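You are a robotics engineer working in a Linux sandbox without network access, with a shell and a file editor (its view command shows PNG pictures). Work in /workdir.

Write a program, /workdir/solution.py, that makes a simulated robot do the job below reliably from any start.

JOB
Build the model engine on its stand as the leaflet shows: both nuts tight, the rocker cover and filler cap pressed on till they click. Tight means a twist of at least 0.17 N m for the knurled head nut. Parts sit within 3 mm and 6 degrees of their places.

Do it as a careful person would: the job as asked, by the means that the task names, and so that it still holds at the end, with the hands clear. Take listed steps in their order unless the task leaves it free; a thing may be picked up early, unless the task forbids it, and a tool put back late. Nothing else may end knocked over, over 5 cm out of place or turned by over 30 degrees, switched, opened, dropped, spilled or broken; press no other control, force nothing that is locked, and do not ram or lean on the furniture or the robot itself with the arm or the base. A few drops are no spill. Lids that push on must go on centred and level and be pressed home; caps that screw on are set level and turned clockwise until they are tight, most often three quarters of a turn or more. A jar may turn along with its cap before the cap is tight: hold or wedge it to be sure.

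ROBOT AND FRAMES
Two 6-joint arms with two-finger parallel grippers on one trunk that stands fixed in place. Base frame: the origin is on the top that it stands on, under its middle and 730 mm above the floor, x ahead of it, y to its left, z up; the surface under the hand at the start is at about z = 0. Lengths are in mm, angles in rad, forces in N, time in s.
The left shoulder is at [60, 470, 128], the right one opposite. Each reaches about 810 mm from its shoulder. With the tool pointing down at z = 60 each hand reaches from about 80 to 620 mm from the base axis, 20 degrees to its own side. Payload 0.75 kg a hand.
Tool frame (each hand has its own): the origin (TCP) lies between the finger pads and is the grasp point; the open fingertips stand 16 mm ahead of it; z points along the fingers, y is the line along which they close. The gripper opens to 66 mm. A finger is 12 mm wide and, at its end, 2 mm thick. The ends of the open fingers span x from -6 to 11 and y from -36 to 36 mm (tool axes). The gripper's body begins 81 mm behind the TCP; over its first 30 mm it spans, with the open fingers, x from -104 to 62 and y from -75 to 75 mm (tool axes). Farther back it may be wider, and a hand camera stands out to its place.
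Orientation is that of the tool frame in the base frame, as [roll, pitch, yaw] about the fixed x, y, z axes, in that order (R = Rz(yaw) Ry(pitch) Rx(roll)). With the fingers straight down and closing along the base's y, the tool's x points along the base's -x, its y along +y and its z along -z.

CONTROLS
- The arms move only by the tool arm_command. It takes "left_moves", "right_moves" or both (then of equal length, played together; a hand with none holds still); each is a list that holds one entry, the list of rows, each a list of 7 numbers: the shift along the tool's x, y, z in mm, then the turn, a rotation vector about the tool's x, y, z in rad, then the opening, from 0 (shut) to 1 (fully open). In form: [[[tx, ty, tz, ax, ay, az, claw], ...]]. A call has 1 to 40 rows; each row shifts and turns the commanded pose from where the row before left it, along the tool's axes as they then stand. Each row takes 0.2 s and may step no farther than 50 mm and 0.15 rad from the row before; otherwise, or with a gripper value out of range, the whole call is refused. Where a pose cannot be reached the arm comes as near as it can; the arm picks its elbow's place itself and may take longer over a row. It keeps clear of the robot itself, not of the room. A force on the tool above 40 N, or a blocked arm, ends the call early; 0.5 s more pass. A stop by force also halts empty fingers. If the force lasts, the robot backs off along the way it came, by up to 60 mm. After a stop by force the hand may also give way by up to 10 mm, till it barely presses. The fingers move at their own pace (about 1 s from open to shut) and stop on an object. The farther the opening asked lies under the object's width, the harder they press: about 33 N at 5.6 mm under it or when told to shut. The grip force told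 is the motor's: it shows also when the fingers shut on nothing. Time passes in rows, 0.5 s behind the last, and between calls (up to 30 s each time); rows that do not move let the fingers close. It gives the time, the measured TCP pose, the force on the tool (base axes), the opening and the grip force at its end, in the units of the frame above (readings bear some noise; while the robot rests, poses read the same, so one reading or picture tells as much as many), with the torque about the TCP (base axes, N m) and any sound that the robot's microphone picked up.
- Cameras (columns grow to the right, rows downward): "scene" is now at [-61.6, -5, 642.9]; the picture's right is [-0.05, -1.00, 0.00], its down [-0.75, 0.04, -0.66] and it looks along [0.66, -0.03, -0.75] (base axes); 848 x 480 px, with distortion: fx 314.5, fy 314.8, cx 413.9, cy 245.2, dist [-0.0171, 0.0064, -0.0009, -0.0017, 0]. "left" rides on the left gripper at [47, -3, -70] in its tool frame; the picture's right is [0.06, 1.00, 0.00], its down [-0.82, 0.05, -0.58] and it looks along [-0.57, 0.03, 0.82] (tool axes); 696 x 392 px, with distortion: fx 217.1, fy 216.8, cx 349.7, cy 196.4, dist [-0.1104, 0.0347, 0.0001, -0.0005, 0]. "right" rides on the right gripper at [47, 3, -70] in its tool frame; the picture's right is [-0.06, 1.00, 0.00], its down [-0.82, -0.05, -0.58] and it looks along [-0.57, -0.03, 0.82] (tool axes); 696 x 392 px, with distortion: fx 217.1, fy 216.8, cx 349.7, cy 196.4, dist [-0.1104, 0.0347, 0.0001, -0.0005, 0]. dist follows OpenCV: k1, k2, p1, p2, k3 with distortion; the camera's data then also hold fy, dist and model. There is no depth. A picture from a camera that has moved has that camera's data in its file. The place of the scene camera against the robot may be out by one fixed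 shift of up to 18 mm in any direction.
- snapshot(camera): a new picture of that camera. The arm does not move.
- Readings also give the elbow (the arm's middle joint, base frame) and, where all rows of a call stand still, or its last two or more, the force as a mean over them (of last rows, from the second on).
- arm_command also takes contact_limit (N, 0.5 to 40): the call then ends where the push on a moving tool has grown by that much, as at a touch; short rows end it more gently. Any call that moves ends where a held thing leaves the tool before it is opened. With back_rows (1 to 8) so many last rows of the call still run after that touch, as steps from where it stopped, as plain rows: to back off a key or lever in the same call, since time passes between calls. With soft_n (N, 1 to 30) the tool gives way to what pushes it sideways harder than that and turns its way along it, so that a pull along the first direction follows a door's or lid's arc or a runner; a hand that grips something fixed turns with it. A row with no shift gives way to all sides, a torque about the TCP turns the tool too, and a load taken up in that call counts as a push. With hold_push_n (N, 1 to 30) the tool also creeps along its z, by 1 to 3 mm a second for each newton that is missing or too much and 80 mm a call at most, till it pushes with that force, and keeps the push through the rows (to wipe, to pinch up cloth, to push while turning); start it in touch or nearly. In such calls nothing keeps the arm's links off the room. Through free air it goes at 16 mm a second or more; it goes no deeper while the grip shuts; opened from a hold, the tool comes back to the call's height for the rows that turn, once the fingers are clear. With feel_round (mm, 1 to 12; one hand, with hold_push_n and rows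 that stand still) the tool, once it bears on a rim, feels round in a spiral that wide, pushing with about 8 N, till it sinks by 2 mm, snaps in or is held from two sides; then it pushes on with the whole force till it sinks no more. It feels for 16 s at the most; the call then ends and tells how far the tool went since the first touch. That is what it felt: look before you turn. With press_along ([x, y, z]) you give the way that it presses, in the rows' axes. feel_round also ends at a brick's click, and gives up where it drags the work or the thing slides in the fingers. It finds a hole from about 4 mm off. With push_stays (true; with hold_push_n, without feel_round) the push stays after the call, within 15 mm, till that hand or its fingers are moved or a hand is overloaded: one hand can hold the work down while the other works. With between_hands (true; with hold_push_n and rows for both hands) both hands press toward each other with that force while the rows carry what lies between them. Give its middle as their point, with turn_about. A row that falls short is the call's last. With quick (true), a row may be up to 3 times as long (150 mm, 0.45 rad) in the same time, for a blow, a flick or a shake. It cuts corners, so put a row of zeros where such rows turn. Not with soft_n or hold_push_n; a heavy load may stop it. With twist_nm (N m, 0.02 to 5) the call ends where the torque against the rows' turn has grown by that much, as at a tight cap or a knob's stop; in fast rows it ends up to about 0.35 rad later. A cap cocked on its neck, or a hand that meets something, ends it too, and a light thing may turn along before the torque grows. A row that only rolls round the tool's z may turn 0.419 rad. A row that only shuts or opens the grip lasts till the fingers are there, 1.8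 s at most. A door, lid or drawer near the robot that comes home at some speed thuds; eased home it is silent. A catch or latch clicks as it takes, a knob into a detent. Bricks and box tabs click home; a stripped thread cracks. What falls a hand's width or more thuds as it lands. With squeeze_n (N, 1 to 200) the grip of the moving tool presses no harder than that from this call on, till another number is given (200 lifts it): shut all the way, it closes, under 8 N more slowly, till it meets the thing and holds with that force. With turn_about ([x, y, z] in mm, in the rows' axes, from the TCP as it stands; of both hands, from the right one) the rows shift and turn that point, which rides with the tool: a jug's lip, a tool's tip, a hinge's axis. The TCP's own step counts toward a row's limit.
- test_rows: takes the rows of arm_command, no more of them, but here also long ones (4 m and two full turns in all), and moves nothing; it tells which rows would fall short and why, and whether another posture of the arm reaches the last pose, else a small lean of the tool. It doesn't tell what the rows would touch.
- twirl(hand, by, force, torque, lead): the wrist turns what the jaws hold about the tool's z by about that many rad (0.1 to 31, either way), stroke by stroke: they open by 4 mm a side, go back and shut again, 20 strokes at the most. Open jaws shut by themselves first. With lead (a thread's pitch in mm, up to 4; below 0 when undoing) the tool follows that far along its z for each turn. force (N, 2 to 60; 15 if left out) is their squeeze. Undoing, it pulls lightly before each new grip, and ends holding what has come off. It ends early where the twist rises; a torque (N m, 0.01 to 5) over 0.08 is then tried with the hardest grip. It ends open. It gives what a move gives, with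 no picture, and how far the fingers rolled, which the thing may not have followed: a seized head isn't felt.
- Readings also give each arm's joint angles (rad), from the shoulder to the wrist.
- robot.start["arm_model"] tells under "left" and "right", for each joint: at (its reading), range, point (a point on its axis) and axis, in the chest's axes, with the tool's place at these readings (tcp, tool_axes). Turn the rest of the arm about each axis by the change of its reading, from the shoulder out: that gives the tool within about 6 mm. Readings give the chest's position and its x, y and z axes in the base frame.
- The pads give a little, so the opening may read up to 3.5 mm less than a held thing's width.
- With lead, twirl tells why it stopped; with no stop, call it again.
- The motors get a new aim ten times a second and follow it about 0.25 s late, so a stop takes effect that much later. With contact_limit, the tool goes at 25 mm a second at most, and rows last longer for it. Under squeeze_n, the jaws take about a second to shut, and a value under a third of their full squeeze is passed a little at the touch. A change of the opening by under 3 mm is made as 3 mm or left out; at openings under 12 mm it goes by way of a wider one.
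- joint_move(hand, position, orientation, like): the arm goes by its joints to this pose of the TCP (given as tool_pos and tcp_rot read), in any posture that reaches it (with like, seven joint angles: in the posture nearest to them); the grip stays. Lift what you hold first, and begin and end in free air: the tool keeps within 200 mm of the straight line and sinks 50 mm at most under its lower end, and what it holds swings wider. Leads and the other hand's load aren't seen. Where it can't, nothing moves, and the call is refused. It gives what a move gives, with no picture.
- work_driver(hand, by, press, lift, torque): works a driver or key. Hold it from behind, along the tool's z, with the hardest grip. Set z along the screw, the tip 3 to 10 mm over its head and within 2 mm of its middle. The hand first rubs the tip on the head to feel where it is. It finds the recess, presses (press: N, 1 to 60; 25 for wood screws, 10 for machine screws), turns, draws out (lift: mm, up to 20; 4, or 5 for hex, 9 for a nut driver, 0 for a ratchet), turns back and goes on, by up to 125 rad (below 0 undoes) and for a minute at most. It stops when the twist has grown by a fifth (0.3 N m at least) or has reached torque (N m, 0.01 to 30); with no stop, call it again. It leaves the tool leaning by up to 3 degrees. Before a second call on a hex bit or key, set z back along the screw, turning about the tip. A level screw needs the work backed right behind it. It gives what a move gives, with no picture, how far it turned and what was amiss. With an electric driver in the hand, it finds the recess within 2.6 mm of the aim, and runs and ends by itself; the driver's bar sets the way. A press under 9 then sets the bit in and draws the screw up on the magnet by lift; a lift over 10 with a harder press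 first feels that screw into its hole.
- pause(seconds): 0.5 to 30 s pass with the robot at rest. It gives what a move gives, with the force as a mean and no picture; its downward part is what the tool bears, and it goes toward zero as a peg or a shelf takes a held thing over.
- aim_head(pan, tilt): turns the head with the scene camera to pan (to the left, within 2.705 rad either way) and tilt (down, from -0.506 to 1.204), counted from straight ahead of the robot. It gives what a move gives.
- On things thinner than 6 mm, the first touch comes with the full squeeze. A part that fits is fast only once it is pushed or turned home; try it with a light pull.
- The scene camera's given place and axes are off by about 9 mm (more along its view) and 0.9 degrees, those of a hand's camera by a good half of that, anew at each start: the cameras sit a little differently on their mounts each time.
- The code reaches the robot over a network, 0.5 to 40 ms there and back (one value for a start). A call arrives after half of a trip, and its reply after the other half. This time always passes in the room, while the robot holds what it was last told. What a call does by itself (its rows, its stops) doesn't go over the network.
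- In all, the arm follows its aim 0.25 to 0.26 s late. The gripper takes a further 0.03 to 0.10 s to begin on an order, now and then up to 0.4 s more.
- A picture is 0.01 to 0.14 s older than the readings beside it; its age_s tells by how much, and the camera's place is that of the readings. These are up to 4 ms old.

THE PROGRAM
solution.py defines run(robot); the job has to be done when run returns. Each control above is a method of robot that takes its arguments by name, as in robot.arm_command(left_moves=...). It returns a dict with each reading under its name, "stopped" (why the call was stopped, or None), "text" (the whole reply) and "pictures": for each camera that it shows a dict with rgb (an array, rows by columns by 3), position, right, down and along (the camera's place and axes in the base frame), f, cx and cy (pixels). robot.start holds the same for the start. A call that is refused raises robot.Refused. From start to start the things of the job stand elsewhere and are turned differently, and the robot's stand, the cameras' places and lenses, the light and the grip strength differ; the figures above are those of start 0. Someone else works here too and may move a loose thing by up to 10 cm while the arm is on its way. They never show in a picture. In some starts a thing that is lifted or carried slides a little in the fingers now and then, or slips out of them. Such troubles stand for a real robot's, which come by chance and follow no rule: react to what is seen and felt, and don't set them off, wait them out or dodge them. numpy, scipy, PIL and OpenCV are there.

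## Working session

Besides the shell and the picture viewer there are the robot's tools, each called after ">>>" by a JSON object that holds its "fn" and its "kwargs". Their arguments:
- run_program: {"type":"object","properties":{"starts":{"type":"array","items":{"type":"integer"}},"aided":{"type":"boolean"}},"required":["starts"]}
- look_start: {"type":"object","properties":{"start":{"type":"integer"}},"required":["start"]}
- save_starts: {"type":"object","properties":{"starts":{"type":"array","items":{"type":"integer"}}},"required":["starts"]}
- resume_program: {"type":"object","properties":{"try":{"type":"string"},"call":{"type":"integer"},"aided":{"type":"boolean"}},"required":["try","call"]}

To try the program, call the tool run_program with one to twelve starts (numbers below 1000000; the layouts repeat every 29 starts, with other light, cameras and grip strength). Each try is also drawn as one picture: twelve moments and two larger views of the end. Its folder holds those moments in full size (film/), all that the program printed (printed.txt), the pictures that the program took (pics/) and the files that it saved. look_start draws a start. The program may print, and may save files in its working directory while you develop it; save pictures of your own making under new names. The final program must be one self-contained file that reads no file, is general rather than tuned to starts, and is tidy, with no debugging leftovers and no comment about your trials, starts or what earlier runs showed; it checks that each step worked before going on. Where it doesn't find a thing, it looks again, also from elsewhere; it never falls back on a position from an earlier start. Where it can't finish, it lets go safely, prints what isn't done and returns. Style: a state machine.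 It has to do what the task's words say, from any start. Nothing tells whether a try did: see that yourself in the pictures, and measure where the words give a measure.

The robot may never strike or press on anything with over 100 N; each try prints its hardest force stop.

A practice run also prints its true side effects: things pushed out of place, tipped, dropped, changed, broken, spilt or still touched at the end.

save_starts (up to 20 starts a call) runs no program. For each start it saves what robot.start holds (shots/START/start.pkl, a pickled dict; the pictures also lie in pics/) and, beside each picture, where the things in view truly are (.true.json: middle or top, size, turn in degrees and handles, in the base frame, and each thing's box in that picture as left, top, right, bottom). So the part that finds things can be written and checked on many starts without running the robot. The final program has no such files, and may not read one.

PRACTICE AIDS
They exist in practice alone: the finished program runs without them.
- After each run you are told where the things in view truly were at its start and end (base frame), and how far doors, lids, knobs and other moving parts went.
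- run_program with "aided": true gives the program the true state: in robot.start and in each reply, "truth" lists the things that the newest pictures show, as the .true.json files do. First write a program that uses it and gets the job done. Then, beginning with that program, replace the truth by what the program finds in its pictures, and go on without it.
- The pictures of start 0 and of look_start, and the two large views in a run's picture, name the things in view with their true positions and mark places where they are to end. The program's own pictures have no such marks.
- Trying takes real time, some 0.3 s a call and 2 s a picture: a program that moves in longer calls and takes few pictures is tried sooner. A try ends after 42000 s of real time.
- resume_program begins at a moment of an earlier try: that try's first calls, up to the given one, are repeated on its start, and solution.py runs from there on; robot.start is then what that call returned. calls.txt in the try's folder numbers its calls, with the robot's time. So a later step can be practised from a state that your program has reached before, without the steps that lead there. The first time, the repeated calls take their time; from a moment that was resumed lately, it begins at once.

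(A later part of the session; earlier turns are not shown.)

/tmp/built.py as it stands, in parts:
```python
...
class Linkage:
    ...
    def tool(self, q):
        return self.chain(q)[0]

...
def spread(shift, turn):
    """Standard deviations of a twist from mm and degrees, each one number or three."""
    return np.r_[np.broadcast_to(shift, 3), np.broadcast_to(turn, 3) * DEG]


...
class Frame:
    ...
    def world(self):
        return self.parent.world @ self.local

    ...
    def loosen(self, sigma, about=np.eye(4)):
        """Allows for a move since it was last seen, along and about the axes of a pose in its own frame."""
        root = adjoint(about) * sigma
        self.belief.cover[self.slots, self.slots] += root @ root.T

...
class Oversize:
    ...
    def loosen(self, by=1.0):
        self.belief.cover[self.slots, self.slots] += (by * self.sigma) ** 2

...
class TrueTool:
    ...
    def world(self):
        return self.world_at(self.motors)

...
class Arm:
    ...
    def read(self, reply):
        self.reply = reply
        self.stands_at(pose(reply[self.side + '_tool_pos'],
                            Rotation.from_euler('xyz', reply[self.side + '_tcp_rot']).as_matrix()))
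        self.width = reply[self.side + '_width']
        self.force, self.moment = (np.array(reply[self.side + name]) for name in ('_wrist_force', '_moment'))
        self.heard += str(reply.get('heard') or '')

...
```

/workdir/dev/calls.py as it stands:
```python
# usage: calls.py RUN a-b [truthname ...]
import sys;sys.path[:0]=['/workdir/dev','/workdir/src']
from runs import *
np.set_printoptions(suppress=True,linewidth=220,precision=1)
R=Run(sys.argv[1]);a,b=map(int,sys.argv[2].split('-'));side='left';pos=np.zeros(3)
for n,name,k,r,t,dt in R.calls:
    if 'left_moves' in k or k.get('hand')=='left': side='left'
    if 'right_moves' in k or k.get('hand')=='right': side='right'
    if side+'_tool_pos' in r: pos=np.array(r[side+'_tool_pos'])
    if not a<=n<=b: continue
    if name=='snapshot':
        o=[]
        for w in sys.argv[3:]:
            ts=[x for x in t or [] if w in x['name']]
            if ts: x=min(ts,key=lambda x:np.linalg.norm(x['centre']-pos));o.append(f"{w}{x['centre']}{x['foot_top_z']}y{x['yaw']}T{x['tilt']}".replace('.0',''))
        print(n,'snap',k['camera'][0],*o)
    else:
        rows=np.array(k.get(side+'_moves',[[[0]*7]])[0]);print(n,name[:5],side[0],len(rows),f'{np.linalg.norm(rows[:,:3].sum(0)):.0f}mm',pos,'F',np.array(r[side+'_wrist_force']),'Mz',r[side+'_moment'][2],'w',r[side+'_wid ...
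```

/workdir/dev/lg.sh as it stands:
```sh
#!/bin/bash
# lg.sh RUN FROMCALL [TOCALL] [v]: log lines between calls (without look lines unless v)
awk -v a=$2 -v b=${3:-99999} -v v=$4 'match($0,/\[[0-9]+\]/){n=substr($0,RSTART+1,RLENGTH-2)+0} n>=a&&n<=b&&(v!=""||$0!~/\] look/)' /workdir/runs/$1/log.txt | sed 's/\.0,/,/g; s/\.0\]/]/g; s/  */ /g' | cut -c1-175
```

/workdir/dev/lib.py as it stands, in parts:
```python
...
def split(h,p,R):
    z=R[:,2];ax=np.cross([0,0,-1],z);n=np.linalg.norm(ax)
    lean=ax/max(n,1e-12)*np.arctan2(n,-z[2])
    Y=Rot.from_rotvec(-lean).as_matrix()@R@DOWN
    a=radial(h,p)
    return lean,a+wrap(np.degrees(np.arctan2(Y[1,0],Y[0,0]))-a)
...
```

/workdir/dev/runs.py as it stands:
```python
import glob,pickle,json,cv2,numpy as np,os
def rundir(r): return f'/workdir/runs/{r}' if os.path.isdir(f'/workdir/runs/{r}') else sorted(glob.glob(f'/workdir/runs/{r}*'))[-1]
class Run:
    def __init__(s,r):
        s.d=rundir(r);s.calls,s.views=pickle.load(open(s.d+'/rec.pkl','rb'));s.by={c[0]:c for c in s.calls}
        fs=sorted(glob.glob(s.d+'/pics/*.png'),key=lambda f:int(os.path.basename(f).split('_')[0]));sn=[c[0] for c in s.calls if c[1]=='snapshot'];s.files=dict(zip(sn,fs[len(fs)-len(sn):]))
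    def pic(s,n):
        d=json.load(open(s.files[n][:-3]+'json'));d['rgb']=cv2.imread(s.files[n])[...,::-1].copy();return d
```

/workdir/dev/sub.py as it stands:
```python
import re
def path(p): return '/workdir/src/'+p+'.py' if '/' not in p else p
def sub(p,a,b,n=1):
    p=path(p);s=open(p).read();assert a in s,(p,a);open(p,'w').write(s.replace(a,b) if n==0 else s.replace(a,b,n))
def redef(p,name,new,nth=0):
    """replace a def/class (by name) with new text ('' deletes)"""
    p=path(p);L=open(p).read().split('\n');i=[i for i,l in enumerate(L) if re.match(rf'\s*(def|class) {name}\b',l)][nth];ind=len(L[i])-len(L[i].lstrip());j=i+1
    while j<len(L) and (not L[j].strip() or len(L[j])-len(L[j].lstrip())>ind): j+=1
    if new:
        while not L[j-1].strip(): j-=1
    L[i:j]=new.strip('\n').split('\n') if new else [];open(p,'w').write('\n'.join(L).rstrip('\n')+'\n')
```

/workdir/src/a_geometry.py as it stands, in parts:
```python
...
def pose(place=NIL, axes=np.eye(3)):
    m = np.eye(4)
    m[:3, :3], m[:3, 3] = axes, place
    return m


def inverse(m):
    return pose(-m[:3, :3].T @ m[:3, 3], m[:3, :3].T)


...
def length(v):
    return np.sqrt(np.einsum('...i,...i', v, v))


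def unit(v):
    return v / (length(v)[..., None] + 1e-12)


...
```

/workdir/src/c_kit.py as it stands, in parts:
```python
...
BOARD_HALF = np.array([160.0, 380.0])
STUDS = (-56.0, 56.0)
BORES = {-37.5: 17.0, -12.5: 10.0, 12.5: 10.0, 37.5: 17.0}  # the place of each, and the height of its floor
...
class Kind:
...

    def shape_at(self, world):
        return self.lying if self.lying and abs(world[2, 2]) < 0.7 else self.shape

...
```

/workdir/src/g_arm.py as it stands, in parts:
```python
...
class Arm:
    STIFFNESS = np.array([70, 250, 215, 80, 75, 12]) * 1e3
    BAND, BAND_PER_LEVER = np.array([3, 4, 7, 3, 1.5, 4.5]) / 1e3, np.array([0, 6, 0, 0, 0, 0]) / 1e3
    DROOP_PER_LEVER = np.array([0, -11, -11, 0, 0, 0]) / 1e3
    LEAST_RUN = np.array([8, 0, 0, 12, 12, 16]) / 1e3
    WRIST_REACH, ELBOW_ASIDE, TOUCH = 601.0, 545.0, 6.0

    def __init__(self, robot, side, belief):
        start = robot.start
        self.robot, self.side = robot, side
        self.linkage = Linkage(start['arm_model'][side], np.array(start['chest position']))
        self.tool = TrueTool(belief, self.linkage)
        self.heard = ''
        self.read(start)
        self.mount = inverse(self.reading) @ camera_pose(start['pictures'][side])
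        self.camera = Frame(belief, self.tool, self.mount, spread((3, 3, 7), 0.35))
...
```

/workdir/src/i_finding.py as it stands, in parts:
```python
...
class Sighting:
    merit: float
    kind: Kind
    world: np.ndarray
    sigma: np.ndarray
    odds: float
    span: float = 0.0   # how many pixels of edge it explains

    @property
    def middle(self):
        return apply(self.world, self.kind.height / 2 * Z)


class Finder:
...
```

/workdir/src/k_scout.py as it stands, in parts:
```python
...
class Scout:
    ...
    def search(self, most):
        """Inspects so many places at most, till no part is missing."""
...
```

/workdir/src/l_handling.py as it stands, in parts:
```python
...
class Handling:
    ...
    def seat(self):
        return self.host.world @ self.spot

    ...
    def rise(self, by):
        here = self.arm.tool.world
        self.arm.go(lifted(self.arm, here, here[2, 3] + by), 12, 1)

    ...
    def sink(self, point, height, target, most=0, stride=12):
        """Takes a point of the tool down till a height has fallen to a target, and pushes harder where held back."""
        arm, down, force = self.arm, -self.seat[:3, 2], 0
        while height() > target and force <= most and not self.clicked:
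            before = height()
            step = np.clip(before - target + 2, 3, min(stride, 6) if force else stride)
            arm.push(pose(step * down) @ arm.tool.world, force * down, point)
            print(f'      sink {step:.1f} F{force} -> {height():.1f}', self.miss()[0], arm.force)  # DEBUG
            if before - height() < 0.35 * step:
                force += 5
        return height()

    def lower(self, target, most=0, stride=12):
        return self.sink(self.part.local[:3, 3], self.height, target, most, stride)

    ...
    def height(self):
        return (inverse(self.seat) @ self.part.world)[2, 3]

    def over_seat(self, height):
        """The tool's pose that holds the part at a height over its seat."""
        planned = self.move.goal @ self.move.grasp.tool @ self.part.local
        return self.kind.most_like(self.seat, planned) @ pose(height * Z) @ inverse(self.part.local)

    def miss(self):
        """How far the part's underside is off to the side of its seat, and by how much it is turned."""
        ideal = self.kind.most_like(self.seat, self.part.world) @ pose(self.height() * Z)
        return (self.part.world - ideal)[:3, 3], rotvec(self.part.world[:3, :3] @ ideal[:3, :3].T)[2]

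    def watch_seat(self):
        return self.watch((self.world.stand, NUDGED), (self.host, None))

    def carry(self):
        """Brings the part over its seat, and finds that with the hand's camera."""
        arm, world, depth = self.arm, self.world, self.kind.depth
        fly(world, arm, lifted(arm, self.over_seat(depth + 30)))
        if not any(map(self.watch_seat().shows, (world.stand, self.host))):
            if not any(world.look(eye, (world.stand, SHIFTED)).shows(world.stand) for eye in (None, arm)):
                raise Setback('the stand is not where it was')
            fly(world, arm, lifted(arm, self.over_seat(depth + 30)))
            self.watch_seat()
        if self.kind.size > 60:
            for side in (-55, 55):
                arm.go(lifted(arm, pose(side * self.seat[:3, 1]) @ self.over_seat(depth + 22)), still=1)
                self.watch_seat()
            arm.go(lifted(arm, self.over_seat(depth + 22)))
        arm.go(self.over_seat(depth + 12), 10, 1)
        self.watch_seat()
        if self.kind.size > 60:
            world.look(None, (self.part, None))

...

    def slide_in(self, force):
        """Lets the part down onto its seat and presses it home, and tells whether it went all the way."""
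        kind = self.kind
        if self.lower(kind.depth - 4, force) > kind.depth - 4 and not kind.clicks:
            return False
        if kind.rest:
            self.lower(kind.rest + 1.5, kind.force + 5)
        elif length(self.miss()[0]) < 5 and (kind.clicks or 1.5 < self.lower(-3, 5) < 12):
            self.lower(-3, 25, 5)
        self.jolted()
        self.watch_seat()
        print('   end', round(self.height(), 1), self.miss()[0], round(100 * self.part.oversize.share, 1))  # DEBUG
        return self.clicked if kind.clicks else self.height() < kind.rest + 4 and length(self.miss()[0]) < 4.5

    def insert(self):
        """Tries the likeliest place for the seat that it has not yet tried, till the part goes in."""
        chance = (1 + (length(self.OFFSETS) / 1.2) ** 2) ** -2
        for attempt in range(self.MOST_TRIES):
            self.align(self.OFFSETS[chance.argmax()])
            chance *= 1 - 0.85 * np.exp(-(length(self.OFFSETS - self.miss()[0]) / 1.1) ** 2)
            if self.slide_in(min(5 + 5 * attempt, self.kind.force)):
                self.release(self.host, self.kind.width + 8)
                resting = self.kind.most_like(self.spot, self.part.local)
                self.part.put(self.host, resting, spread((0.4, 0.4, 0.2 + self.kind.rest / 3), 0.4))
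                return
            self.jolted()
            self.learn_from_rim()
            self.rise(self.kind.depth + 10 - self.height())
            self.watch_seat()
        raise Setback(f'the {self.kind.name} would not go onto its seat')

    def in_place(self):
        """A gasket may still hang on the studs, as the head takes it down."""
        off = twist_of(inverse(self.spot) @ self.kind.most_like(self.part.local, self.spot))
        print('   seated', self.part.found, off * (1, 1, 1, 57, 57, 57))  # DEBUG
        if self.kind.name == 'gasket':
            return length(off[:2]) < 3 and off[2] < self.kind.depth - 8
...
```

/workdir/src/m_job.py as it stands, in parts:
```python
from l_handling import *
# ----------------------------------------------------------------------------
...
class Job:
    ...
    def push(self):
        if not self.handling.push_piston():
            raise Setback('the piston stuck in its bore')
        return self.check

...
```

```bash
cd /workdir; dev/brief.sh 030_start100; grep -v "\] look" runs/030_start113/log.txt | awk '/DROPPED/{f=1} f' | grep "DROPPED\|ADOPT\|inspect\|NO\|heard\|Setback: [^i]" | sed 's/  */ /g; s/\[ /[/g;s/DROPPED me.*| /DROP /' | cut -c1-150 | awk '/inspect/{printf "i";next}1'
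```

```text
++++++ SEARCH[27,t55]i+i+i+i+i+i+i+i+i+i+
[60] adiator l0.7 [0,1] aaa end 0.5 [-0.1 -0.7] -1.3 |0.83
[97]  filter l1.8 [10,11] a end 0.9 [-0. -0.7] 0.9 |0.74
[138] block l0.8 [0,1] aaa end 65.0 [0.1 -1.2] -0.2 RIM-12.0 aa end 65.2 [-0.2 -1.] -0.2 RIM-11.8 a end 1.1 [-0.2 -0.7] -0.2 |0.88
[235] piston l0.8 [0,1] a end 15.5 [0. -0.7] -1.1 |0.97
[353] piston l0.6 [0,2] aa end 14.4 [0.1 -0.4] -1.0 |0.98
[552] piston l0.6 [0,1] aa end 15.5 [-0. -0.2] -1.1 |0.97
[660] piston l1.3 [0,1] aaaaa end 14.7 [-1. -0.2] -1.1 |0.96
[714] gasket l0.7 [0,2] a end 12.1 [0.1 -0.9] 0.0 |0.84
[757] head r2.5 [30,29] aaa end 17.9 [0.6 0.8] -0.1 RIM-15.6 aa end 2.0 [-5.6 0.4 -0.1] -0.1 RIM-31.5 a RIM1.3 aaa RIM0.4 a RIM0.5 aaa RIM-0.0 a RIM0.5 a RIM-0.1 a RIM0.0 aa RIM0.2  !!the head would not go onto its seat RECOVER[883,t528]aaaa end -0.0 [-0.2 -0.6] -0.1 |0.74
[962] nut r0.7 [0,1] aaa RIM0.9 aa end 6.9 [-0.4 0.2] 1.8.,.,.,,.,,.,.,,., STOP[1047] the torque grew by th, T0.21,0.25,0.24,0.26] |0.74
[1202] nut r0.7 [0,1] aaaa RIM-0.0 aa RIM0.8 aaaa RIM0.4 aa end 7.0 [-0. -0.6] 1.3.,,.,,.,,.,,.,,.,,., STOP[1315] the torque grew by th, T0.22,0.22,0.26,0.3] |0.75[0.3 0.4 2. -0. -0.3 0. ]
[1352] r cover r0.9 [0,1] aaaa SNAP end 0.1 [0.4 -0.1] -1.5 |0.85
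[1496] ler cap r0.6 [0,2] aa SNAP end 1.2 [0.4 -1.1] 1.4 |0.89
[1679] t stack r0.5 [0,2] aaaa end -2.0 [0.8 1.3] -0.0 |0.59
[1770] cleaner r0.8 [1,2] a end -0.5 [-0.5 0.6] -0.1 |0.64 FINISH[1795,t1039]
The engine is built.
END 1796 1043.0 3006 55
DROP true [219.0, -340.0, 21.0] [9.0, 33.0] y-47.0 T0
 ADOPT rocker cover 0.91 True me [215.4 -339.9 17.2] z8.7 y133.7 T0.2 | true [219.0, -340.0, 21.0] [9.0, 33.0] y-47.0 T0
ii ADOPT piston 0.66 True me [500.5 302.6 21. ] z9.0 y1.4 T0.0 | true [507.0, 300.0, 21.0] [9.0, 33.0] y-83.0 T0
Setback: stopped in row 6 (right hand): the held thing left the tool; the commanded pose is now the measured one
 ADOPT head 0.80 True me [456.5 -250.2 22.6] z9.1 y-90.5 T0.3 | true [461.0, -253.0, 28.0] [9.0, 47.0] y-90.0 T0
DROP true [461.0, -253.0, 28.0] [9.0, 47.0] y-90.0 T0
 ADOPT head 0.80 True me [457.1 -250.6 22.4] z8.8 y-90.3 T0.7 | true [461.0, -253.0, 28.0] [9.0, 47.0] y-90.0 T0
DROP true [390.0, 167.0, 19.0] [18.0, 20.0] y-90.0 T0
 ADOPT gasket 0.94 True me [385.4 169.9 18.7] z18.0 y89.9 T0.0 | true [390.0, 167.0, 19.0] [18.0, 20.0] y-90.0 T0
DROP true [456.0, 99.0, 30.0] [9.0, 51.0] y84.0 T0
 ADOPT block 0.84 True me [451.2 101.8 29.9] z8.9 y85.6 T0.1 | true [456.0, 99.0, 30.0] [9.0, 51.0] y84.0 T0
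DROP true [452.0, 283.0, 54.0] [9.0, 99.0] y-90.0 T0
 ADOPT radiator 0.62 True me [448.4 286.8 54. ] z9.0 y90.8 T0.0 | true [452.0, 283.0, 54.0] [9.0, 99.0] y-90.0 T0
DROP true [434.0, -458.0, 9.0] [-1.0, 19.0] y0.0 T90
i ADOPT exhaust stack 0.36 True me [429.4 -458.5 3.8] z5.4 y90.7 T93.0 | true [434.0, -458.0, 9.0] [-1.0, 19.0] y0.0 T90
DROP true [164.0, 164.0, 10.0] [-3.0, 23.0] y-107.0 T90
i ADOPT oil filter 0.84 True me [158.1 165.2 11.1] z10.7 y163.9 T88.7 | true [164.0, 164.0, 10.0] [-3.0, 23.0] y-107.0 T90
DROP true [243.0, 258.0, 21.0] [9.0, 33.0] y-160.0 T0
i ADOPT piston 0.67 True me [237.4 258.7 20.9] z8.9 y-3.9 T0.0 | true [243.0, 258.0, 21.0] [9.0, 33.0] y-160.0 T0
DROP true [268.0, -226.0, 18.0] [9.0, 27.0] y59.0 T0
i ADOPT air cleaner 0.60 True me [263.9 -225.3 18. ] z9.0 y-0.0 T0.0 | true [268.0, -226.0, 18.0] [9.0, 27.0] y59.0 T0
DROP true [221.0, -341.0, 21.0] [9.0, 33.0] y-47.0 T0
 ADOPT rocker cover 0.92 True me [217.1 -341.5 17.3] z8.8 y133.3 T0.2 | true [221.0, -341.0, 21.0] [9.0, 33.0] y-47.0 T0
DROP true [458.0, -253.0, 28.0] [9.0, 47.0] y-91.0 T0
 ADOPT head 0.82 True me [454.1 -252.1 22.5] z9.0 y-90.9 T0.0 | true [458.0, -253.0, 28.0] [9.0, 47.0] y-91.0 T0
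DROP true [393.0, 167.0, 19.0] [18.0, 20.0] y-90.0 T0
 ADOPT gasket 0.89 True me [388.3 169.2 18.7] z18.0 y89.9 T0.0 | true [393.0, 167.0, 19.0] [18.0, 20.0] y-90.0 T0
DROP true [455.0, 99.0, 30.0] [9.0, 51.0] y85.0 T0
 ADOPT block 0.81 True me [450. 100.7 30. ] z9.0 y85.9 T0.1 | true [455.0, 99.0, 30.0] [9.0, 51.0] y85.0 T0
DROP true [452.0, 283.0, 54.0] [9.0, 99.0] y-90.0 T0
 ADOPT radiator 0.61 True me [448.1 285.5 54. ] z9.0 y90.8 T0.0 | true [452.0, 283.0, 54.0] [9.0, 99.0] y-90.0 T0
NO MOVE exhaust stack
NO MOVE oil filter
DROP true [265.0, 268.0, 19.0] [7.0, 31.0] y118.0 T90
i ADOPT piston 0.40 True me [258.2 268.7 22.4] z22.0 y28.1 T88.0 | true [265.0, 268.0, 19.0] [7.0, 31.0] y118.0 T90
DROP true [268.0, -228.0, 18.0] [9.0, 27.0] y59.0 T0
i ADOPT air cleaner 0.60 True me [263.4 -226.7 18. ] z9.0 y-0.0 T0.0 | true [268.0, -228.0, 18.0] [9.0, 27.0] y59.0 T0
DROP true [452.0, 283.0, 54.0] [9.0, 99.0] y-90.0 T0
 ADOPT radiator 0.55 True me [447.9 285.6 54. ] z9.0 y90.4 T0.0 | true [452.0, 283.0, 54.0] [9.0, 99.0] y-90.0 T0
DROP true [456.0, -252.0, 28.0] [9.0, 47.0] y-92.0 T0
 ADOPT head 0.78 True me [451.5 -251.7 22.5] z9.0 y-91.8 T0.0 | true [456.0, -252.0, 28.0] [9.0, 47.0] y-92.0 T0
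NO MOVE gasket
DROP true [452.0, 283.0, 54.0] [9.0, 99.0] y-91.0 T0
 ADOPT radiator 0.59 True me [447.9 285.4 54. ] z9.0 y90.0 T0.0 | true [452.0, 283.0, 54.0] [9.0, 99.0] y-91.0 T0
DROP true [454.0, -252.0, 28.0] [9.0, 47.0] y-92.0 T0
 ADOPT head 0.80 True me [450.3 -251.3 22.5] z9.0 y-91.9 T0.0 | true [454.0, -252.0, 28.0] [9.0, 47.0] y-92.0 T0
NO MOVE gasket
```

```bash
cd /workdir && dev/lg.sh 030_start100 780 835 v | cut -c1-150; python3 dev/calls.py 030_start100 796-822 stand head | cut -c1-250 | grep -v snapshot_ | head -40
```

```text
 [782] look r head:126,0.73,0.3
 [783] look s head:204,0.71,1.8 stand:129,0.88,0.4 block:22,0.80,0.6 gasket:35,0.14,0.1! cover:120,0.87,0.4
 [785] look r head:126,0.74,0.2
 align [0. 0. 0.] [-1.7 0.6 -0. ] 0.2 2.6
 [787] look r head:127,0.72,0.3
 align [0. 0. 0.] [-1.1 0.1 -0. ] 0.1 4.6
 [789] look r head:126,0.72,0.1
 align [0. 0. 0.] [-0.3 0.7 -0. ] 0.1 5.3
 sink 11.3 F0 -> 26.2 [0.9 0.8 0. ] [1.1 1.4 1.2]
 sink 12.0 F0 -> 17.8 [-0.6 0.4 -0. ] [ 1.5 1.2 12.2]
 sink 12.0 F0 -> 17.8 [-0.7 0.5 -0. ] [ 1.5 2.6 17.6]
 sink 6.0 F5 -> 17.7 [-0.9 0.7 -0. ] [ 1.5 2.9 18. ]
 [794] look r head:122,0.70,5.7
 end 17.9 [0.6 0.8 0. ] -0.1
 [795] look r head:122,0.69,0.2
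 rim -15.6 [0.6 0.8 0. ] -> -15.6 [0.6 0.8 0. ] -0.1
 [797] look r head:128,0.67,0.4
 [799] look r head:128,0.66,0.3
 align [ 0.2 -0.2 0. ] [-0.1 0.7 -0. ] -0.1 -3.2
 [801] look r head:129,0.66,0.2
 align [ 0.2 -0.2 0. ] [ 0.7 -0.3 0. ] -0.1 0.2
 sink 6.2 F0 -> 28.0 [-3.4 -0.1 -0.1] [3.1 7.7 0. ]
 sink 12.0 F0 -> 16.7 [-4.4 -0.7 -0.1] [-0.3 1.4 -0.7]
 sink 12.0 F0 -> 5.6 [-4.8 -0.7 -0.1] [3.4 5.8 0.9]
 sink 10.6 F0 -> 1.3 [-5.2 -1. -0.1] [4. 5.9 8.4]
 sink 6.3 F0 -> 1.5 [-5.2 -0.9 -0.1] [3.9 5.9 8.1]
 sink 6.0 F5 -> 1.7 [-5.4 -0.8 -0.1] [-0.5 -1.2 6.1]
 sink 5.0 F0 -> 2.1 [-5.4 -0.6 -0.1] [4.4 5. 8.1]
 sink 5.0 F5 -> 2.2 [-5.4 -0.4 -0.1] [2.5 4. 8.7]
 sink 5.0 F10 -> 2.2 [-5.5 -0.2 -0.1] [ 3.6 5.1 15.3]
 sink 5.0 F15 -> 2.2 [-5.5 0. -0.1] [ 3.5 4.5 18.1]
 sink 5.0 F20 -> 2.2 [-5.3 0.4 -0.1] [ 1.1 -1.9 21. ]
 sink 5.0 F25 -> 2.2 [-5.2 0.6 -0.1] [ 4.5 3.6 29.7]
 [814] look r head:105,0.72,1.6
 end 2.0 [-5.6 0.4 -0.1] -0.1
 [815] look r head:106,0.70,1.3
 rim -31.5 [-5.7 0.3 -0.1] -> -31.5 [-5.7 0.3 -0.1] -0.1
 [817] look r head:127,0.72,1.2
 [819] look r head:127,0.70,1.0
 align [-0.5 -0.5 0. ] [-0.3 -0.5 -0. ] 0.2 12.7
 sink 12.0 F0 -> 35.7 [ 0. -0.1 0. ] [ 3.1 5.7 -0.6]
 sink 8.2 F0 -> 34.8 [-0.7 0. -0. ] [3.6 5.9 9. ]
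 [822] look r head:127,0.71,0.8
 rim 1.3 [-1. -0.6 -0. ] -> 0.1 [-0.8 -0.7 -0. ] -0.1
 [824] look r head:127,0.71,0.5
 [826] look r head:126,0.71,0.5
 align [0.8 0.8 0. ] [1.5 0.8 0. ] 0.2 13.6
 [828] look r head:126,0.71,0.4
 align [0.8 0.8 0. ] [-0.3 1.1 -0. ] 0.1 9.2
 [830] look r head:126,0.71,0.4
 align [0.8 0.8 0. ] [0.3 0.6 0. ] 0.1 4.8
 sink 10.8 F0 -> 33.9 [0.2 1.1 0. ] [3.3 6.1 8.5]
 sink 6.4 F0 -> 33.9 [0.4 1.3 0. ] [2.6 5.7 7.7]
 [833] look r head:126,0.68,0.6
 rim 0.4 [-0.1 0.9 -0. ] -> 0.1 [ 0. 0.9 -0. ] -0.1
 [835] look r head:126,0.70,0.4
796 arm_c r 5 54mm [205.4 -40.  175.6] F [ -4.3  -7.1 -12.1] Mz 0.02 w 22.2  
797 snap r stand[209, -36, 90][25, 154]y-166T2 head[199, -41, 152][126, 178]y-167T6
798 arm_c r 6 11mm [205.2 -35.7 166.3] F [ 2.8  5.2 -7.8] Mz -0.06 w 22.2  
799 snap r stand[202, -35, 80][11, 148]y-167T4 head[197, -38, 143][122, 164]y-167T2
800 arm_c r 6 8mm [205.7 -36.7 169.6] F [ 3.2  8.  -7.7] Mz -0.01 w 22.2  
801 snap r stand[203, -35, 83][15, 151]y-167T4 head[198, -39, 147][125, 168]y-167T2
802 arm_c r 3 14mm [201.8 -36.8 164. ] F [3.1 7.7 0. ] Mz -0.07 w 22.2  
803 arm_c r 4 16mm [201.3 -37.4 152.7] F [-0.3  1.4 -0.7] Mz -0.08 w 22.2  
804 arm_c r 4 11mm [201.3 -37.7 141.6] F [3.4 5.8 0.9] Mz -0.02 w 22.2  
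805 arm_c r 4 10mm [201.  -38.2 137.3] F [4.  5.9 8.4] Mz 0.06 w 22.2  
806 arm_c r 3 1mm [201.1 -38.3 137.5] F [3.9 5.9 8.1] Mz 0.09 w 22.2  
807 arm_c r 3 5mm [200.8 -38.6 137.7] F [-0.5 -1.2  6.1] Mz 0.04 w 22.2  
808 arm_c r 3 7mm [201.  -38.9 138. ] F [4.4 5.  8.1] Mz 0.07 w 22.2  
809 arm_c r 3 6mm [201.  -39.  138.1] F [2.5 4.  8.7] Mz 0.08 w 22.2  
810 arm_c r 3 6mm [200.9 -39.2 138.1] F [ 3.6  5.1 15.3] Mz 0.23 w 22.2  
811 arm_c r 3 6mm [200.8 -39.3 138. ] F [ 3.5  4.5 18.1] Mz 0.2 w 22.2  
812 arm_c r 3 6mm [200.7 -39.4 138. ] F [ 1.1 -1.9 21. ] Mz 0.11 w 22.2  
813 arm_c r 3 6mm [200.6 -39.4 138. ] F [ 4.5  3.6 29.7] Mz 0.32 w 22.2  
814 snap r stand[202, -34, 68][4, 131]y-168T1 head[193, -40, 115][92, 137]y-168T2
815 snap r stand[202, -34, 68][4, 131]y-168T1 head[193, -40, 115][92, 137]y-168T2
816 arm_c r 8 93mm [198.8 -40.5 187.4] F [-0.3 -0.7 -3.2] Mz -0.02 w 22.2  
817 snap r stand[202, -34, 68][4, 132]y-168T1 head[191, -40, 164][141, 188]y-169T4
818 arm_c r 6 17mm [204.2 -38.  182.6] F [3.3 5.8 1.1] Mz -0.02 w 22.2  
819 snap r stand[202, -34, 68][4, 132]y-168T1 head[197, -39, 159][137, 181]y-167T2
820 arm_c r 5 8mm [204.5 -38.  172. ] F [ 3.1  5.7 -0.6] Mz -0.06 w 22.2  
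821 arm_c r 4 10mm [203.8 -38.4 171. ] F [3.6 5.9 9. ] Mz -0.05 w 22.2  
822 snap r stand[201, -34, 68][4, 132]y-168T2 head[196, -40, 148][126, 169]y-166T2
```

```bash
cd /workdir && python3 dev/calls.py 030_start100 789-795 stand head | cut -c1-150; sed -n 53,83p src/c_kit.py; dev/lg.sh 030_start100 160 230 | cut -c1-100 | grep -v "^==" | head -40; python3 dev/calls.py 030_start100 168-200 stand block | grep snap | cut -c1-150
```

```text
789 snap r stand[207, -34, 68][5, 131]y-167T1 head[197, -38, 151][131, 172]y-167T1
790 arm_c r 4 16mm [204.3 -36.3 162.3] F [1.1 1.4 1.2] Mz -0.05 w 22.2  
791 arm_c r 4 16mm [203.2 -36.7 153.9] F [ 1.5  1.2 12.2] Mz -0.05 w 22.2  
792 arm_c r 4 8mm [203.1 -37.2 153.9] F [ 1.5  2.6 17.6] Mz -0.03 w 22.2  
793 arm_c r 3 1mm [203.  -37.4 153.8] F [ 1.5  2.9 18. ] Mz -0.03 w 22.2  
794 snap r stand[207, -34, 68][5, 131]y-167T1 head[197, -39, 130][105, 156]y-167T6
795 snap r stand[207, -34, 68][5, 131]y-167T1 head[197, -39, 130][105, 156]y-167T6

def stand_shape():
    s = Shape()
    base = (-111.8, 95.8, -57.7, 57.7)
    s.box(*base, FEET, BASE_TOP)
    s.rectangle(*base, BASE_TOP, (40, 22), RED, 'far', 1.5)
    s.rectangle(*base, FEET, (40, 22), DARK, 'foot', 1.5)
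    s.box(-109, -85, -33, 33, BASE_TOP, 26.2)
    s.rectangle(-109, -85, -33, 33, 26.2, (8, 22), LIGHT)
    s.rectangle(-104.4, -89.6, -28.3, 28.3, 26.2, (6, 20), DARK)
    s.drum(-52, -42, 13.6, BASE_TOP, 26.4)
    s.circle(-52, -42, 26.4, 13.6, 28, LIGHT)
    s.circle(-52, -42, 26.4, 10.0, 24, DARK)
    s.box(-66, 66, -26, 26, 40, DECK_TOP)
    s.box(-58, 58, -21, 21, BASE_TOP, DECK_TOP)
    for side in (-1, 1):
        s.line((-60, 25.8 * side, DECK_TOP), (60, 25.8 * side, DECK_TOP), 16, ANY)
        for x in (-22, 40):
            s.rectangle(x - 5.7, x + 5.7, *sorted((31.6 * side, 18 * side)), 25.6, (4, 5), LIGHT)
    for x in STUDS:
        s.drum(x, 0, 2.8, DECK_TOP, STUD_TOP)
        s.rod(x, 0, DECK_TOP, 120, 2.75, 20, ANY)
    s.box(66, 78, -27, 27, 18, 72)
    s.box(78, 92, -21, 21, 24, 66)
    s.box(-72, -66, -16, 16, 24, 82)
    s.box(-82, -77, -23, 23, 42, 86)
    return s


def block_shape():
    s = Shape()
 align [0. 0. 0.] [2.8 0.5 0.1] 0.3 5.3
 align [0. 0. 0.] [0.4 0.9 0. ] 0.2 5.1
 align [0. 0. 0.] [ 0.5 -0.3 0. ] -0.1 5.0
 sink 11.0 F0 -> 71.2 [ 0.3 -1. 0. ] [ 2.9 -10.1 1.5]
 sink 12.0 F0 -> 65.6 [ 0.3 -1.2 0. ] [ 1.6 -7. 4.1]
 sink 12.0 F0 -> 65.4 [ 0.7 -1.6 0. ] [ 0.2 -3.3 4.3]
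 sink 6.0 F5 -> 65.1 [-0.1 -1.3 0. ] [ 0.5 -4. 10.3]
 end 65.0 [ 0.1 -1.2 0. ] -0.2
 rim -12.0 [ 0.2 -1.2 0. ] -> -12.0 [ 0.2 -1.2 0. ] -0.2
 align [-0.2 0.2 0. ] [0.6 0.3 0. ] 0.0 5.6
 align [-0.2 0.2 0. ] [-0.5 -0.2 -0. ] 0.0 4.3
 sink 10.3 F0 -> 72.6 [-0. -0.4 0. ] [ 2.8 -9.3 1.1]
 sink 12.0 F0 -> 65.2 [ 0.4 -1. 0. ] [ 2.3 -6.3 2.5]
 sink 12.0 F0 -> 65.3 [-0.1 -1. 0. ] [ 1.4 -3.6 7.5]
 sink 6.0 F5 -> 65.3 [-0.1 -1. 0. ] [ 0.7 -4.4 10.6]
 end 65.2 [-0.2 -1. -0. ] -0.2
 rim -11.8 [-0.2 -1. -0. ] -> -11.8 [-0.2 -1. -0. ] -0.2
 align [0. 0.8 0. ] [0.6 0.6 0. ] -0.2 5.5
 sink 11.5 F0 -> 71.2 [0.1 0.3 0. ] [ 2.5 -10.2 0.7]
 sink 12.0 F0 -> 59.9 [0.1 0.1 0. ] [ 2.4 -10.8 1.2]
 sink 12.0 F0 -> 47.7 [ 0. -0.3 0. ] [ 1.9 -7.4 0.8]
 sink 12.0 F0 -> 35.7 [ 0.3 -0.3 0. ] [-0.3 -0.6 1.1]
 sink 12.0 F0 -> 23.4 [ 0.4 -0.8 0. ] [ 0.5 -0.5 1.4]
 sink 12.0 F0 -> 11.8 [ 0.2 -0.7 0. ] [-0.1 -0.2 2.3]
 sink 12.0 F0 -> 1.4 [-0.2 -0.9 -0. ] [-0.7 -0.8 1.3]
 sink 6.4 F0 -> 1.2 [-0.3 -1. -0. ] [ 0.6 -2.8 12.5]
 sink 6.0 F5 -> 1.4 [-0.4 -1.1 -0. ] [ 1.3 -4.3 17.9]
 end 1.1 [-0.2 -0.7 -0. ] -0.2
 share 0.88
 seated True [ 0.2 0.1 0.1 -0.1 0.2 -0. ]
 seated True [ 0.2 0.1 0.1 -0.1 0.2 -0. ]
168 snap l stand[207, -33, 68][5, 131]y-168T1 block[197, -35, 154][132, 176]y12T1
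173 snap l stand[207, -33, 68][5, 131]y-168T1 block[197, -35, 137][113, 160]y12T3
174 snap l stand[207, -33, 68][5, 131]y-168T1 block[197, -35, 137][113, 160]y12T3
176 snap l stand[207, -33, 68][5, 131]y-168T1 block[197, -35, 158][134, 182]y12T3
178 snap l stand[207, -33, 68][5, 131]y-168T1 block[197, -34, 154][132, 176]y13T1
180 snap l stand[207, -33, 68][5, 131]y-168T1 block[196, -34, 153][130, 175]y13T1
185 snap l stand[207, -33, 68][5, 131]y-168T1 block[197, -35, 137][113, 160]y13T3
186 snap l stand[207, -33, 68][5, 131]y-168T1 block[197, -35, 137][113, 160]y13T3
188 snap l stand[207, -33, 68][5, 131]y-168T1 block[196, -34, 158][135, 181]y13T3
190 snap l stand[207, -33, 68][5, 131]y-168T1 block[197, -34, 154][132, 176]y12T1
200 snap l stand[207, -33, 68][5, 132]y-168T1 block[198, -35, 73][49, 96]y13T2
```

```bash
cd /workdir && for r in $(ls runs | grep "^0\(1[89]\|2\|3\)"); do [ -f runs/$r/log.txt ] && dev/brief.sh $r | grep "\] \(gasket\|block\|head\) " | grep " end" | sed "s/^/$r /" | cut -c1-210; done; sed -n '/^def gasket_shape/,/^def head_shape/p' src/c_kit.py;  sed -n '/^def block_shape/,/^def gasket_shape/p' src/c_kit.py
```

```text
023_start25 [118] block l1.8 [20,20] aa end 0.7 [0.2 -0.9] -0.2
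023_start25 [299] gasket l1.7 [20,20] aa end 11.3 [-0.2 -0.5] 0.2
023_start25 [335] head r1.1 [0,0] a end 0.3 [0.2 -1.6] -0.2
023_start26 [117] block l2.2 [20,20] aa end 65.1 [0.3 -1.1] -0.3 RIM-11.9 aa end 0.9 [0.3 -0.7] -0.3
023_start26 [326] gasket l1.7 [20,20] aa end 13.1 [-0.2 -0.7] 0.2
023_start26 [361] head r0.9 [0,0] aa end 0.0 [-0.4 0.6] -0.2
028_start42 [140] block l0.8 [0,1] aaa end 0.8 [-0.4 -0.6] -0.3 |0.92
028_start42 [675] gasket l0.7 [0,1] aaaa end 12.6 [-0.7 -0.1] 0.0 |0.86
028_start42 [724] head r2.5 [30,29] aa end 1.1 [-0.8 1.3] -0.1 |0.74
028_start47 [147] block l2.9 [40,40] a end 0.9 [1.1 -0.1] -0.4 |0.91
028_start47 [405] gasket l2.5 [30,30] aa end 11.6 [-0.4 -0.] 0.3 |0.7
028_start47 [441] head r0.7 [0,0] aaa end 0.5 [0.4 0.5] -0.1 |0.78
030_start100 [138] block l0.8 [0,1] aaa end 65.0 [0.1 -1.2] -0.2 RIM-12.0 aa end 65.2 [-0.2 -1.] -0.2 RIM-11.8 a end 1.1 [-0.2 -0.7] -0.2 |0.88
030_start100 [714] gasket l0.7 [0,2] a end 12.1 [0.1 -0.9] 0.0 |0.84
030_start100 [757] head r2.5 [30,29] aaa end 17.9 [0.6 0.8] -0.1 RIM-15.6 aa end 2.0 [-5.6 0.4 -0.1] -0.1 RIM-31.5 a RIM1.3 aaa RIM0.4 a RIM0.5 aaa RIM-0.0 a RIM0.5 a RIM-0.1 a RIM0.0 aa RIM0.2  !!the head woul
def gasket_shape():
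    s = Shape()
    s.box(*PLATE, -0.5, 1.5)
    s.rectangle(*PLATE, 1.5, (36, 16), RED, 'far')
    s.rectangle(*PLATE, 0.5, (36, 16), RED, 'foot')
    for x in BORES:
        s.circle(x, 0, 1.5, 10.25, 24, ANY)
    for x in STUDS:
        s.circle(x, 0, 1.5, 3.45, 12, ANY)
    s.patch(lattice((-50, -25, 0, 25, 50), (-19, 19), [1.5]), Z, COPPER)
    return s


def head_shape():
def block_shape():
    s = Shape()
    s.box(*PLATE, 0, 42)
    s.rectangle(*PLATE, 42, (36, 16), RED)
    s.rectangle(*PLATE, 0.2, (30, 14), RED, 'foot')
    s.uprights(*PLATE, 0, 42, 12, RED)
    for x in BORES:
        s.circle(x, 0, 42, 10.3, 24, DARK)
    for x in STUDS:
        s.circle(x, 0, 42, 3.5, 12, DARK)
    s.patch(lattice((-50, -25, 0, 25, 50), (-19, 19), [42]), Z, SCARLET)
    for side in (-1, 1):
        s.patch(lattice((-50, -25, 0, 25, 50), [26 * side], (8, 34)), side * Y, SCARLET)
    return s


def gasket_shape():
```

```bash
cd /workdir && cat > dev/drift.py <<'E'
import re,sys,glob,numpy as np
np.set_printoptions(precision=2,suppress=True)
def v(l,k=0): return np.array([float(x) for x in re.findall(r'\[(.*?)\]',l)[k].split()])
A={'left':[],'right':[]}
for f in sorted(sum((glob.glob(f'/workdir/runs/{a}*/log.txt') for a in sys.argv[1:]),[])):
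    L=open(f).read().split('\n');st=None;B={'left':[],'right':[]}
    for i,l in enumerate(L):
        if 'ADOPT stand' in l: st=v(l)
        m=re.search(r'move .* (left|right) cost.*goal (\[.*?\])',l)
        if m: side=m[1];g=v(m[2]);o=g[:2]-(60,470 if side=='left' else -470);o/=np.linalg.norm(o);M=np.array([o,[-o[1],o[0]]])
        if l.strip().startswith('align') and 'sink' in L[i+1]:
            a=v(l,1)[:2];s=[v(x)[:2] for x in L[i+1:i+3] if 'sink' in x]
            if len(s)==2: B[side].append(np.r_[M@(a-v(l)[:2]),M@(s[0]-a),M@(s[1]-a)])
    for s in B:
        if B[s]: print(f[14:27],s[0],len(B[s]),np.median(B[s],0),np.std(B[s],0));A[s]+=B[s]
for s in A: print(s,np.median(A[s],0),np.std(A[s],0))
E
python3 dev/drift.py 023 028 030
```

```text
023_start25/l l 5 [-0.41 -0.11  0.29 -0.32  0.52  0.23] [0.21 0.35 0.42 0.5  0.5  0.69]
023_start25/l r 5 [ 0.2   0.37 -0.17 -0.08 -0.37 -0.13] [0.29 0.43 0.47 0.54 0.5  0.66]
023_start26/l l 9 [-0.31  0.17  0.27 -0.27  0.63 -0.38] [0.37 0.41 0.5  0.36 0.69 0.58]
023_start26/l r 6 [-0.07 -0.02  0.28 -0.25  0.62 -0.25] [0.35 0.48 0.42 0.53 0.7  0.76]
028_start42/l l 8 [ 0.06  0.11  0.2  -0.22  0.4  -0.45] [0.38 0.39 0.35 0.31 0.47 0.32]
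028_start42/l r 5 [0.05 0.22 0.11 0.44 0.38 0.66] [0.21 0.33 0.16 0.42 0.39 0.42]
028_start47/l l 6 [ 0.18 -0.24  0.33 -0.07  0.39  0.25] [0.42 0.15 0.29 0.28 0.47 0.38]
028_start47/l r 7 [-0.09  0.2   0.38 -0.38  0.52 -0.36] [0.44 0.38 0.42 0.34 0.62 0.54]
030_start100/ l 10 [ 0.17 -0.34  0.43  0.06  0.9   0.04] [0.36 0.54 0.41 0.58 0.62 1.25]
030_start100/ r 18 [ 0.08 -0.11  0.17  0.55 -0.03  0.78] [0.47 0.44 0.56 1.41 0.73 1.35]
left [-0.05 -0.08  0.28 -0.19  0.51  0.01] [0.4  0.42 0.41 0.44 0.59 0.79]
right [0.05 0.06 0.12 0.35 0.35 0.43] [0.42 0.44 0.49 1.17 0.72 1.26]
```

```bash
cd /workdir && python3 - <<'E'
import sys;sys.path[:0]=['dev']
from sub import *
redef('l_handling','jolted','''
    def jolted(self, by=0.7):
        """The stand is light, and any touch may have moved it."""
        self.world.stand.loosen(spread((by, by, 0.05), (0.05, 0.05, 0.4)))
''')
redef('l_handling','slide_in','''
    def slide_in(self, force):
        """Lets the part down onto its seat and presses it home, and tells whether it went all the way."""
        kind, play = self.kind, 12 if self.kind.spans_studs else 4.5
        start = kind.depth - (STUD_TIP + 4 if kind.spans_studs else 4)
        if self.lower(start, force, 5 if kind.spans_studs else 12) > start and not kind.clicks:
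            return False
        if kind.spans_studs and self.caught():
            return False
        if kind.rest:
            self.lower(kind.rest + 1.5, kind.force + 5)
        elif length(self.miss()[0]) < play + 0.5 and (kind.clicks or 1.5 < self.lower(-3, 5) < 12):
            self.lower(-3, 25, 5)
        self.jolted(max(length(self.miss()[0]) / 2, 0.7))
        caught = self.caught()
        print('   end', round(self.height(), 1), self.miss()[0], round(100 * self.part.oversize.share, 1))  # DEBUG
        if kind.clicks:
            return self.clicked
        return self.height() < kind.rest + 4 and length(self.miss()[0]) < play and not (caught and kind.spans_studs)

    def askew(self):
        """By how much the part's one end is higher than its middle."""
        return self.kind.size * abs((inverse(self.seat) @ self.part.world)[2, 0])

    def caught(self):
        """Looks whether the part has tipped in the fingers, as it does where one end is held back."""
        self.watch_seat()
        print('   askew', round(self.askew(), 1))  # DEBUG
        return self.askew() > 4

    def back_out(self):
        """Levels the part about its higher end, so that it does not jam, and draws it off its seat."""
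        if self.kind.spans_studs:
            self.arm.push(pose(self.miss()[0]) @ self.over_seat(self.height() + self.askew() + 1))
        self.rise(self.kind.depth + 10 - self.height())
''')
sub('l_handling','''            self.rise(self.kind.depth + 10 - self.height())
            self.watch_seat()
''','''            self.back_out()
            if not self.sees_seat():
                self.carry()
''')
sub('l_handling','''    def carry(self):''','''    def sees_seat(self):
        return any(map(self.watch_seat().shows, (self.world.stand, self.host)))

    def carry(self):''')
sub('l_handling','''        if not any(map(self.watch_seat().shows, (world.stand, self.host))):''','''        if not self.sees_seat():''')
sub('l_handling','self.kind.size > 60','self.kind.spans_studs',0)
sub('c_kit','''    def shape_at(self, world):''','''    @property
    def spans_studs(self):
        return self.size > STUDS[1]

    def shape_at(self, world):''')
sub('c_kit','STUDS = (-56.0, 56.0)','STUDS, STUD_TIP = (-56.0, 56.0), 10.5  # the place of each, and the length of its thinner end')
sub('l_handling','''        arm, down, force = self.arm, -self.seat[:3, 2], 0
''','''        arm, down, force = self.arm, -self.seat[:3, 2], 0
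        creep = arm.CREEP * unit((arm.tool.world[:3, 3] - arm.linkage.shoulder) * (1, 1, 0))
''')
sub('l_handling','arm.push(pose(step * down) @ arm.tool.world','arm.push(pose(step * down - creep) @ arm.tool.world')
sub('g_arm','''    WRIST_REACH, ELBOW_ASIDE, TOUCH = 601.0, 545.0, 6.0
''','''    WRIST_REACH, ELBOW_ASIDE, TOUCH = 601.0, 545.0, 6.0
    CREEP = 0.2  # how far the hand drifts outward in a step down
''')
E
OMP_NUM_THREADS=1 python3 -c "
import sys;sys.path[:0]=['src']
from m_job import *
print([(k.name,round(k.size),k.spans_studs) for k in KINDS])"; grep -n "ADOPT piston 0.40" -B14 runs/030_start113/log.txt | cut -c1-170; grep -n "ADOPT exhaust stack 0.36" -B10 runs/030_start113/log.txt | cut -c1-170
```

```text
[('radiator', 29, np.False_), ('oil filter', 10, np.False_), ('block', 70, np.True_), ('piston', 10, np.False_), ('gasket', 70, np.True_), ('head', 70, np.True_), ('nut', 11, np.False_), ('rocker cover', 43, np.False_), ('filler cap', 8, np.False_), ('exhaust stack', 9, np.False_), ('air cleaner', 20, np.False_)]
361-== [462] t=592 real=670 SET_DOWN radiator me [239.2 258.6  57. ] z45.0 y-3.5 T0.8 | true [244.0, 258.0, 56.0] [44.0, 69.0] y-161.0 T0
362-  [466] look l diator:104,0.77,1.3
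363-DROPPED me [237.9 258.8  83.7] z71.7 y-3.5 T0.9 | true [265.0, 268.0, 19.0] [7.0, 31.0] y118.0 T90
364-Setback: injected drop
365-== [466] t=597 real=674 RECOVER radiator me [237.9 258.8  83.7] z71.7 y-3.5 T0.9 | true [265.0, 268.0, 19.0] [7.0, 31.0] y118.0 T90
366-== [469] t=601 real=678 SEARCH radiator me [239.2 257.9  83.4] z71.4 y-3.7 T0.4 | true [265.0, 268.0, 19.0] [7.0, 31.0] y118.0 T90
367-  [471] look s board:287,0.80,0.4 stand:400,0.73,0.1 diator:136,0.66,0.3 block:275,0.84,0.3 gasket:224,0.91,0.3 head:302,0.83,0.1  cover:120,0.93,0.1
368-  inspect [262.1 271.8  14.4]
369-  [473] look l board:85,0.69,0.5 gasket:224,0.79,1.3
370-   sight [('piston', 90, 0.29), ('piston', 90, 0.25), ('piston', 90, 0.25), ('piston', 180, 0.19)]
371-  [475] look l board:33,0.92,1.0
372-   sight [('piston', 90, 0.33), ('piston', 90, 0.31), ('piston', 90, 0.21), ('piston', 90, 0.21)]
373-  [477] look l board:45,0.96,0.8 block:18,0.93,1.0 gasket:95,0.90,2.0
374-   sight [('piston', 90, 0.4), ('piston', 90, 0.37), ('piston', 90, 0.37), ('piston', 90, 0.37)]
375:  ADOPT piston 0.40 True me [258.2 268.7  22.4] z22.0 y28.1 T88.0 | true [265.0, 268.0, 19.0] [7.0, 31.0] y118.0 T90
57-  ADOPT air cleaner 0.64 True me [ 272.7 -231.4   18. ] z9.0 y0.0 T0.0 | true [271.0, -227.0, 18.0] [9.0, 27.0] y59.0 T0
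58-  inspect [ 376.7 -247.4   13.9]
59-  [54] look r board:68,0.28,4.7! stand:24,0.28,3.1! head:187,0.74,1.5
60-   sight [('filler cap', 0, 0.8), ('filler cap', 90, 0.4), ('filler cap', 90, 0.39), ('filler cap', 90, 0.39)]
61-  ADOPT filler cap 0.80 True me [ 375.3 -244.5   16. ] z9.0 y0.1 T0.0 | true [373.0, -238.0, 16.0] [9.0, 23.0] y26.0 T0
62-  inspect [ 482.1 -472.8   13.9]
63-  [56] look r board:25,0.24,1.6! head:155,0.72,1.8
64-   sight [('exhaust stack', 0, 0.38), ('exhaust stack', 0, 0.07), ('exhaust stack', 90, 0.07), ('exhaust stack', 180, 0.02)]
65-  [58] look r board:37,0.29,0.9! head:145,0.70,0.8
66-   sight [('exhaust stack', 0, 0.36), ('exhaust stack', 0, 0.28), ('exhaust stack', 0, 0.05), ('exhaust stack', 90, 0.05)]
67:  ADOPT exhaust stack 0.36 True me [ 441.  -433.    35.7] z5.7 y0.2 T1.7 | true [437.0, -425.0, 39.0] [9.0, 69.0] y-2.0 T0
--
199-== [242] t=338 real=389 RECOVER radiator me [ 436.1 -426.8   93.2] z63.2 y0.1 T1.2 | true [434.0, -458.0, 9.0] [-1.0, 19.0] y0.0 T90
200-== [245] t=343 real=392 SEARCH radiator me [ 436.2 -427.2   93.1] z63.1 y0.2 T1.1 | true [434.0, -458.0, 9.0] [-1.0, 19.0] y0.0 T90
201-  [247] look s board:283,0.80,0.5 stand:400,0.73,0.2 diator:136,0.64,0.3 block:277,0.86,0.3 gasket:224,0.93,0.2 head:302,0.82,0.2  cover:120,0.92,0.2
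202-  inspect [ 430.8 -431.1   13.4]
203-  [249] look r board:39,0.90,2.8 head:96,0.66,3.3
204-   sight [('exhaust stack', 90, 0.24), ('exhaust stack', 90, 0.1), ('exhaust stack', 180, 0.1), ('exhaust stack', 0, 0.06)]
205-  [251] look r board:41,0.98,1.4
206-   sight [('exhaust stack', 90, 0.25), ('exhaust stack', 90, 0.21), ('exhaust stack', 90, 0.1), ('exhaust stack', 90, 0.09)]
207-  [253] look r board:166,0.71,1.4 head:296,0.74,1.7
208-   sight [('exhaust stack', 90, 0.36), ('exhaust stack', 90, 0.35), ('exhaust stack', 90, 0.29), ('exhaust stack', 90, 0.18)]
209:  ADOPT exhaust stack 0.36 True me [ 429.4 -458.5    3.8] z5.4 y90.7 T93.0 | true [434.0, -458.0, 9.0] [-1.0, 19.0] y0.0 T90
```

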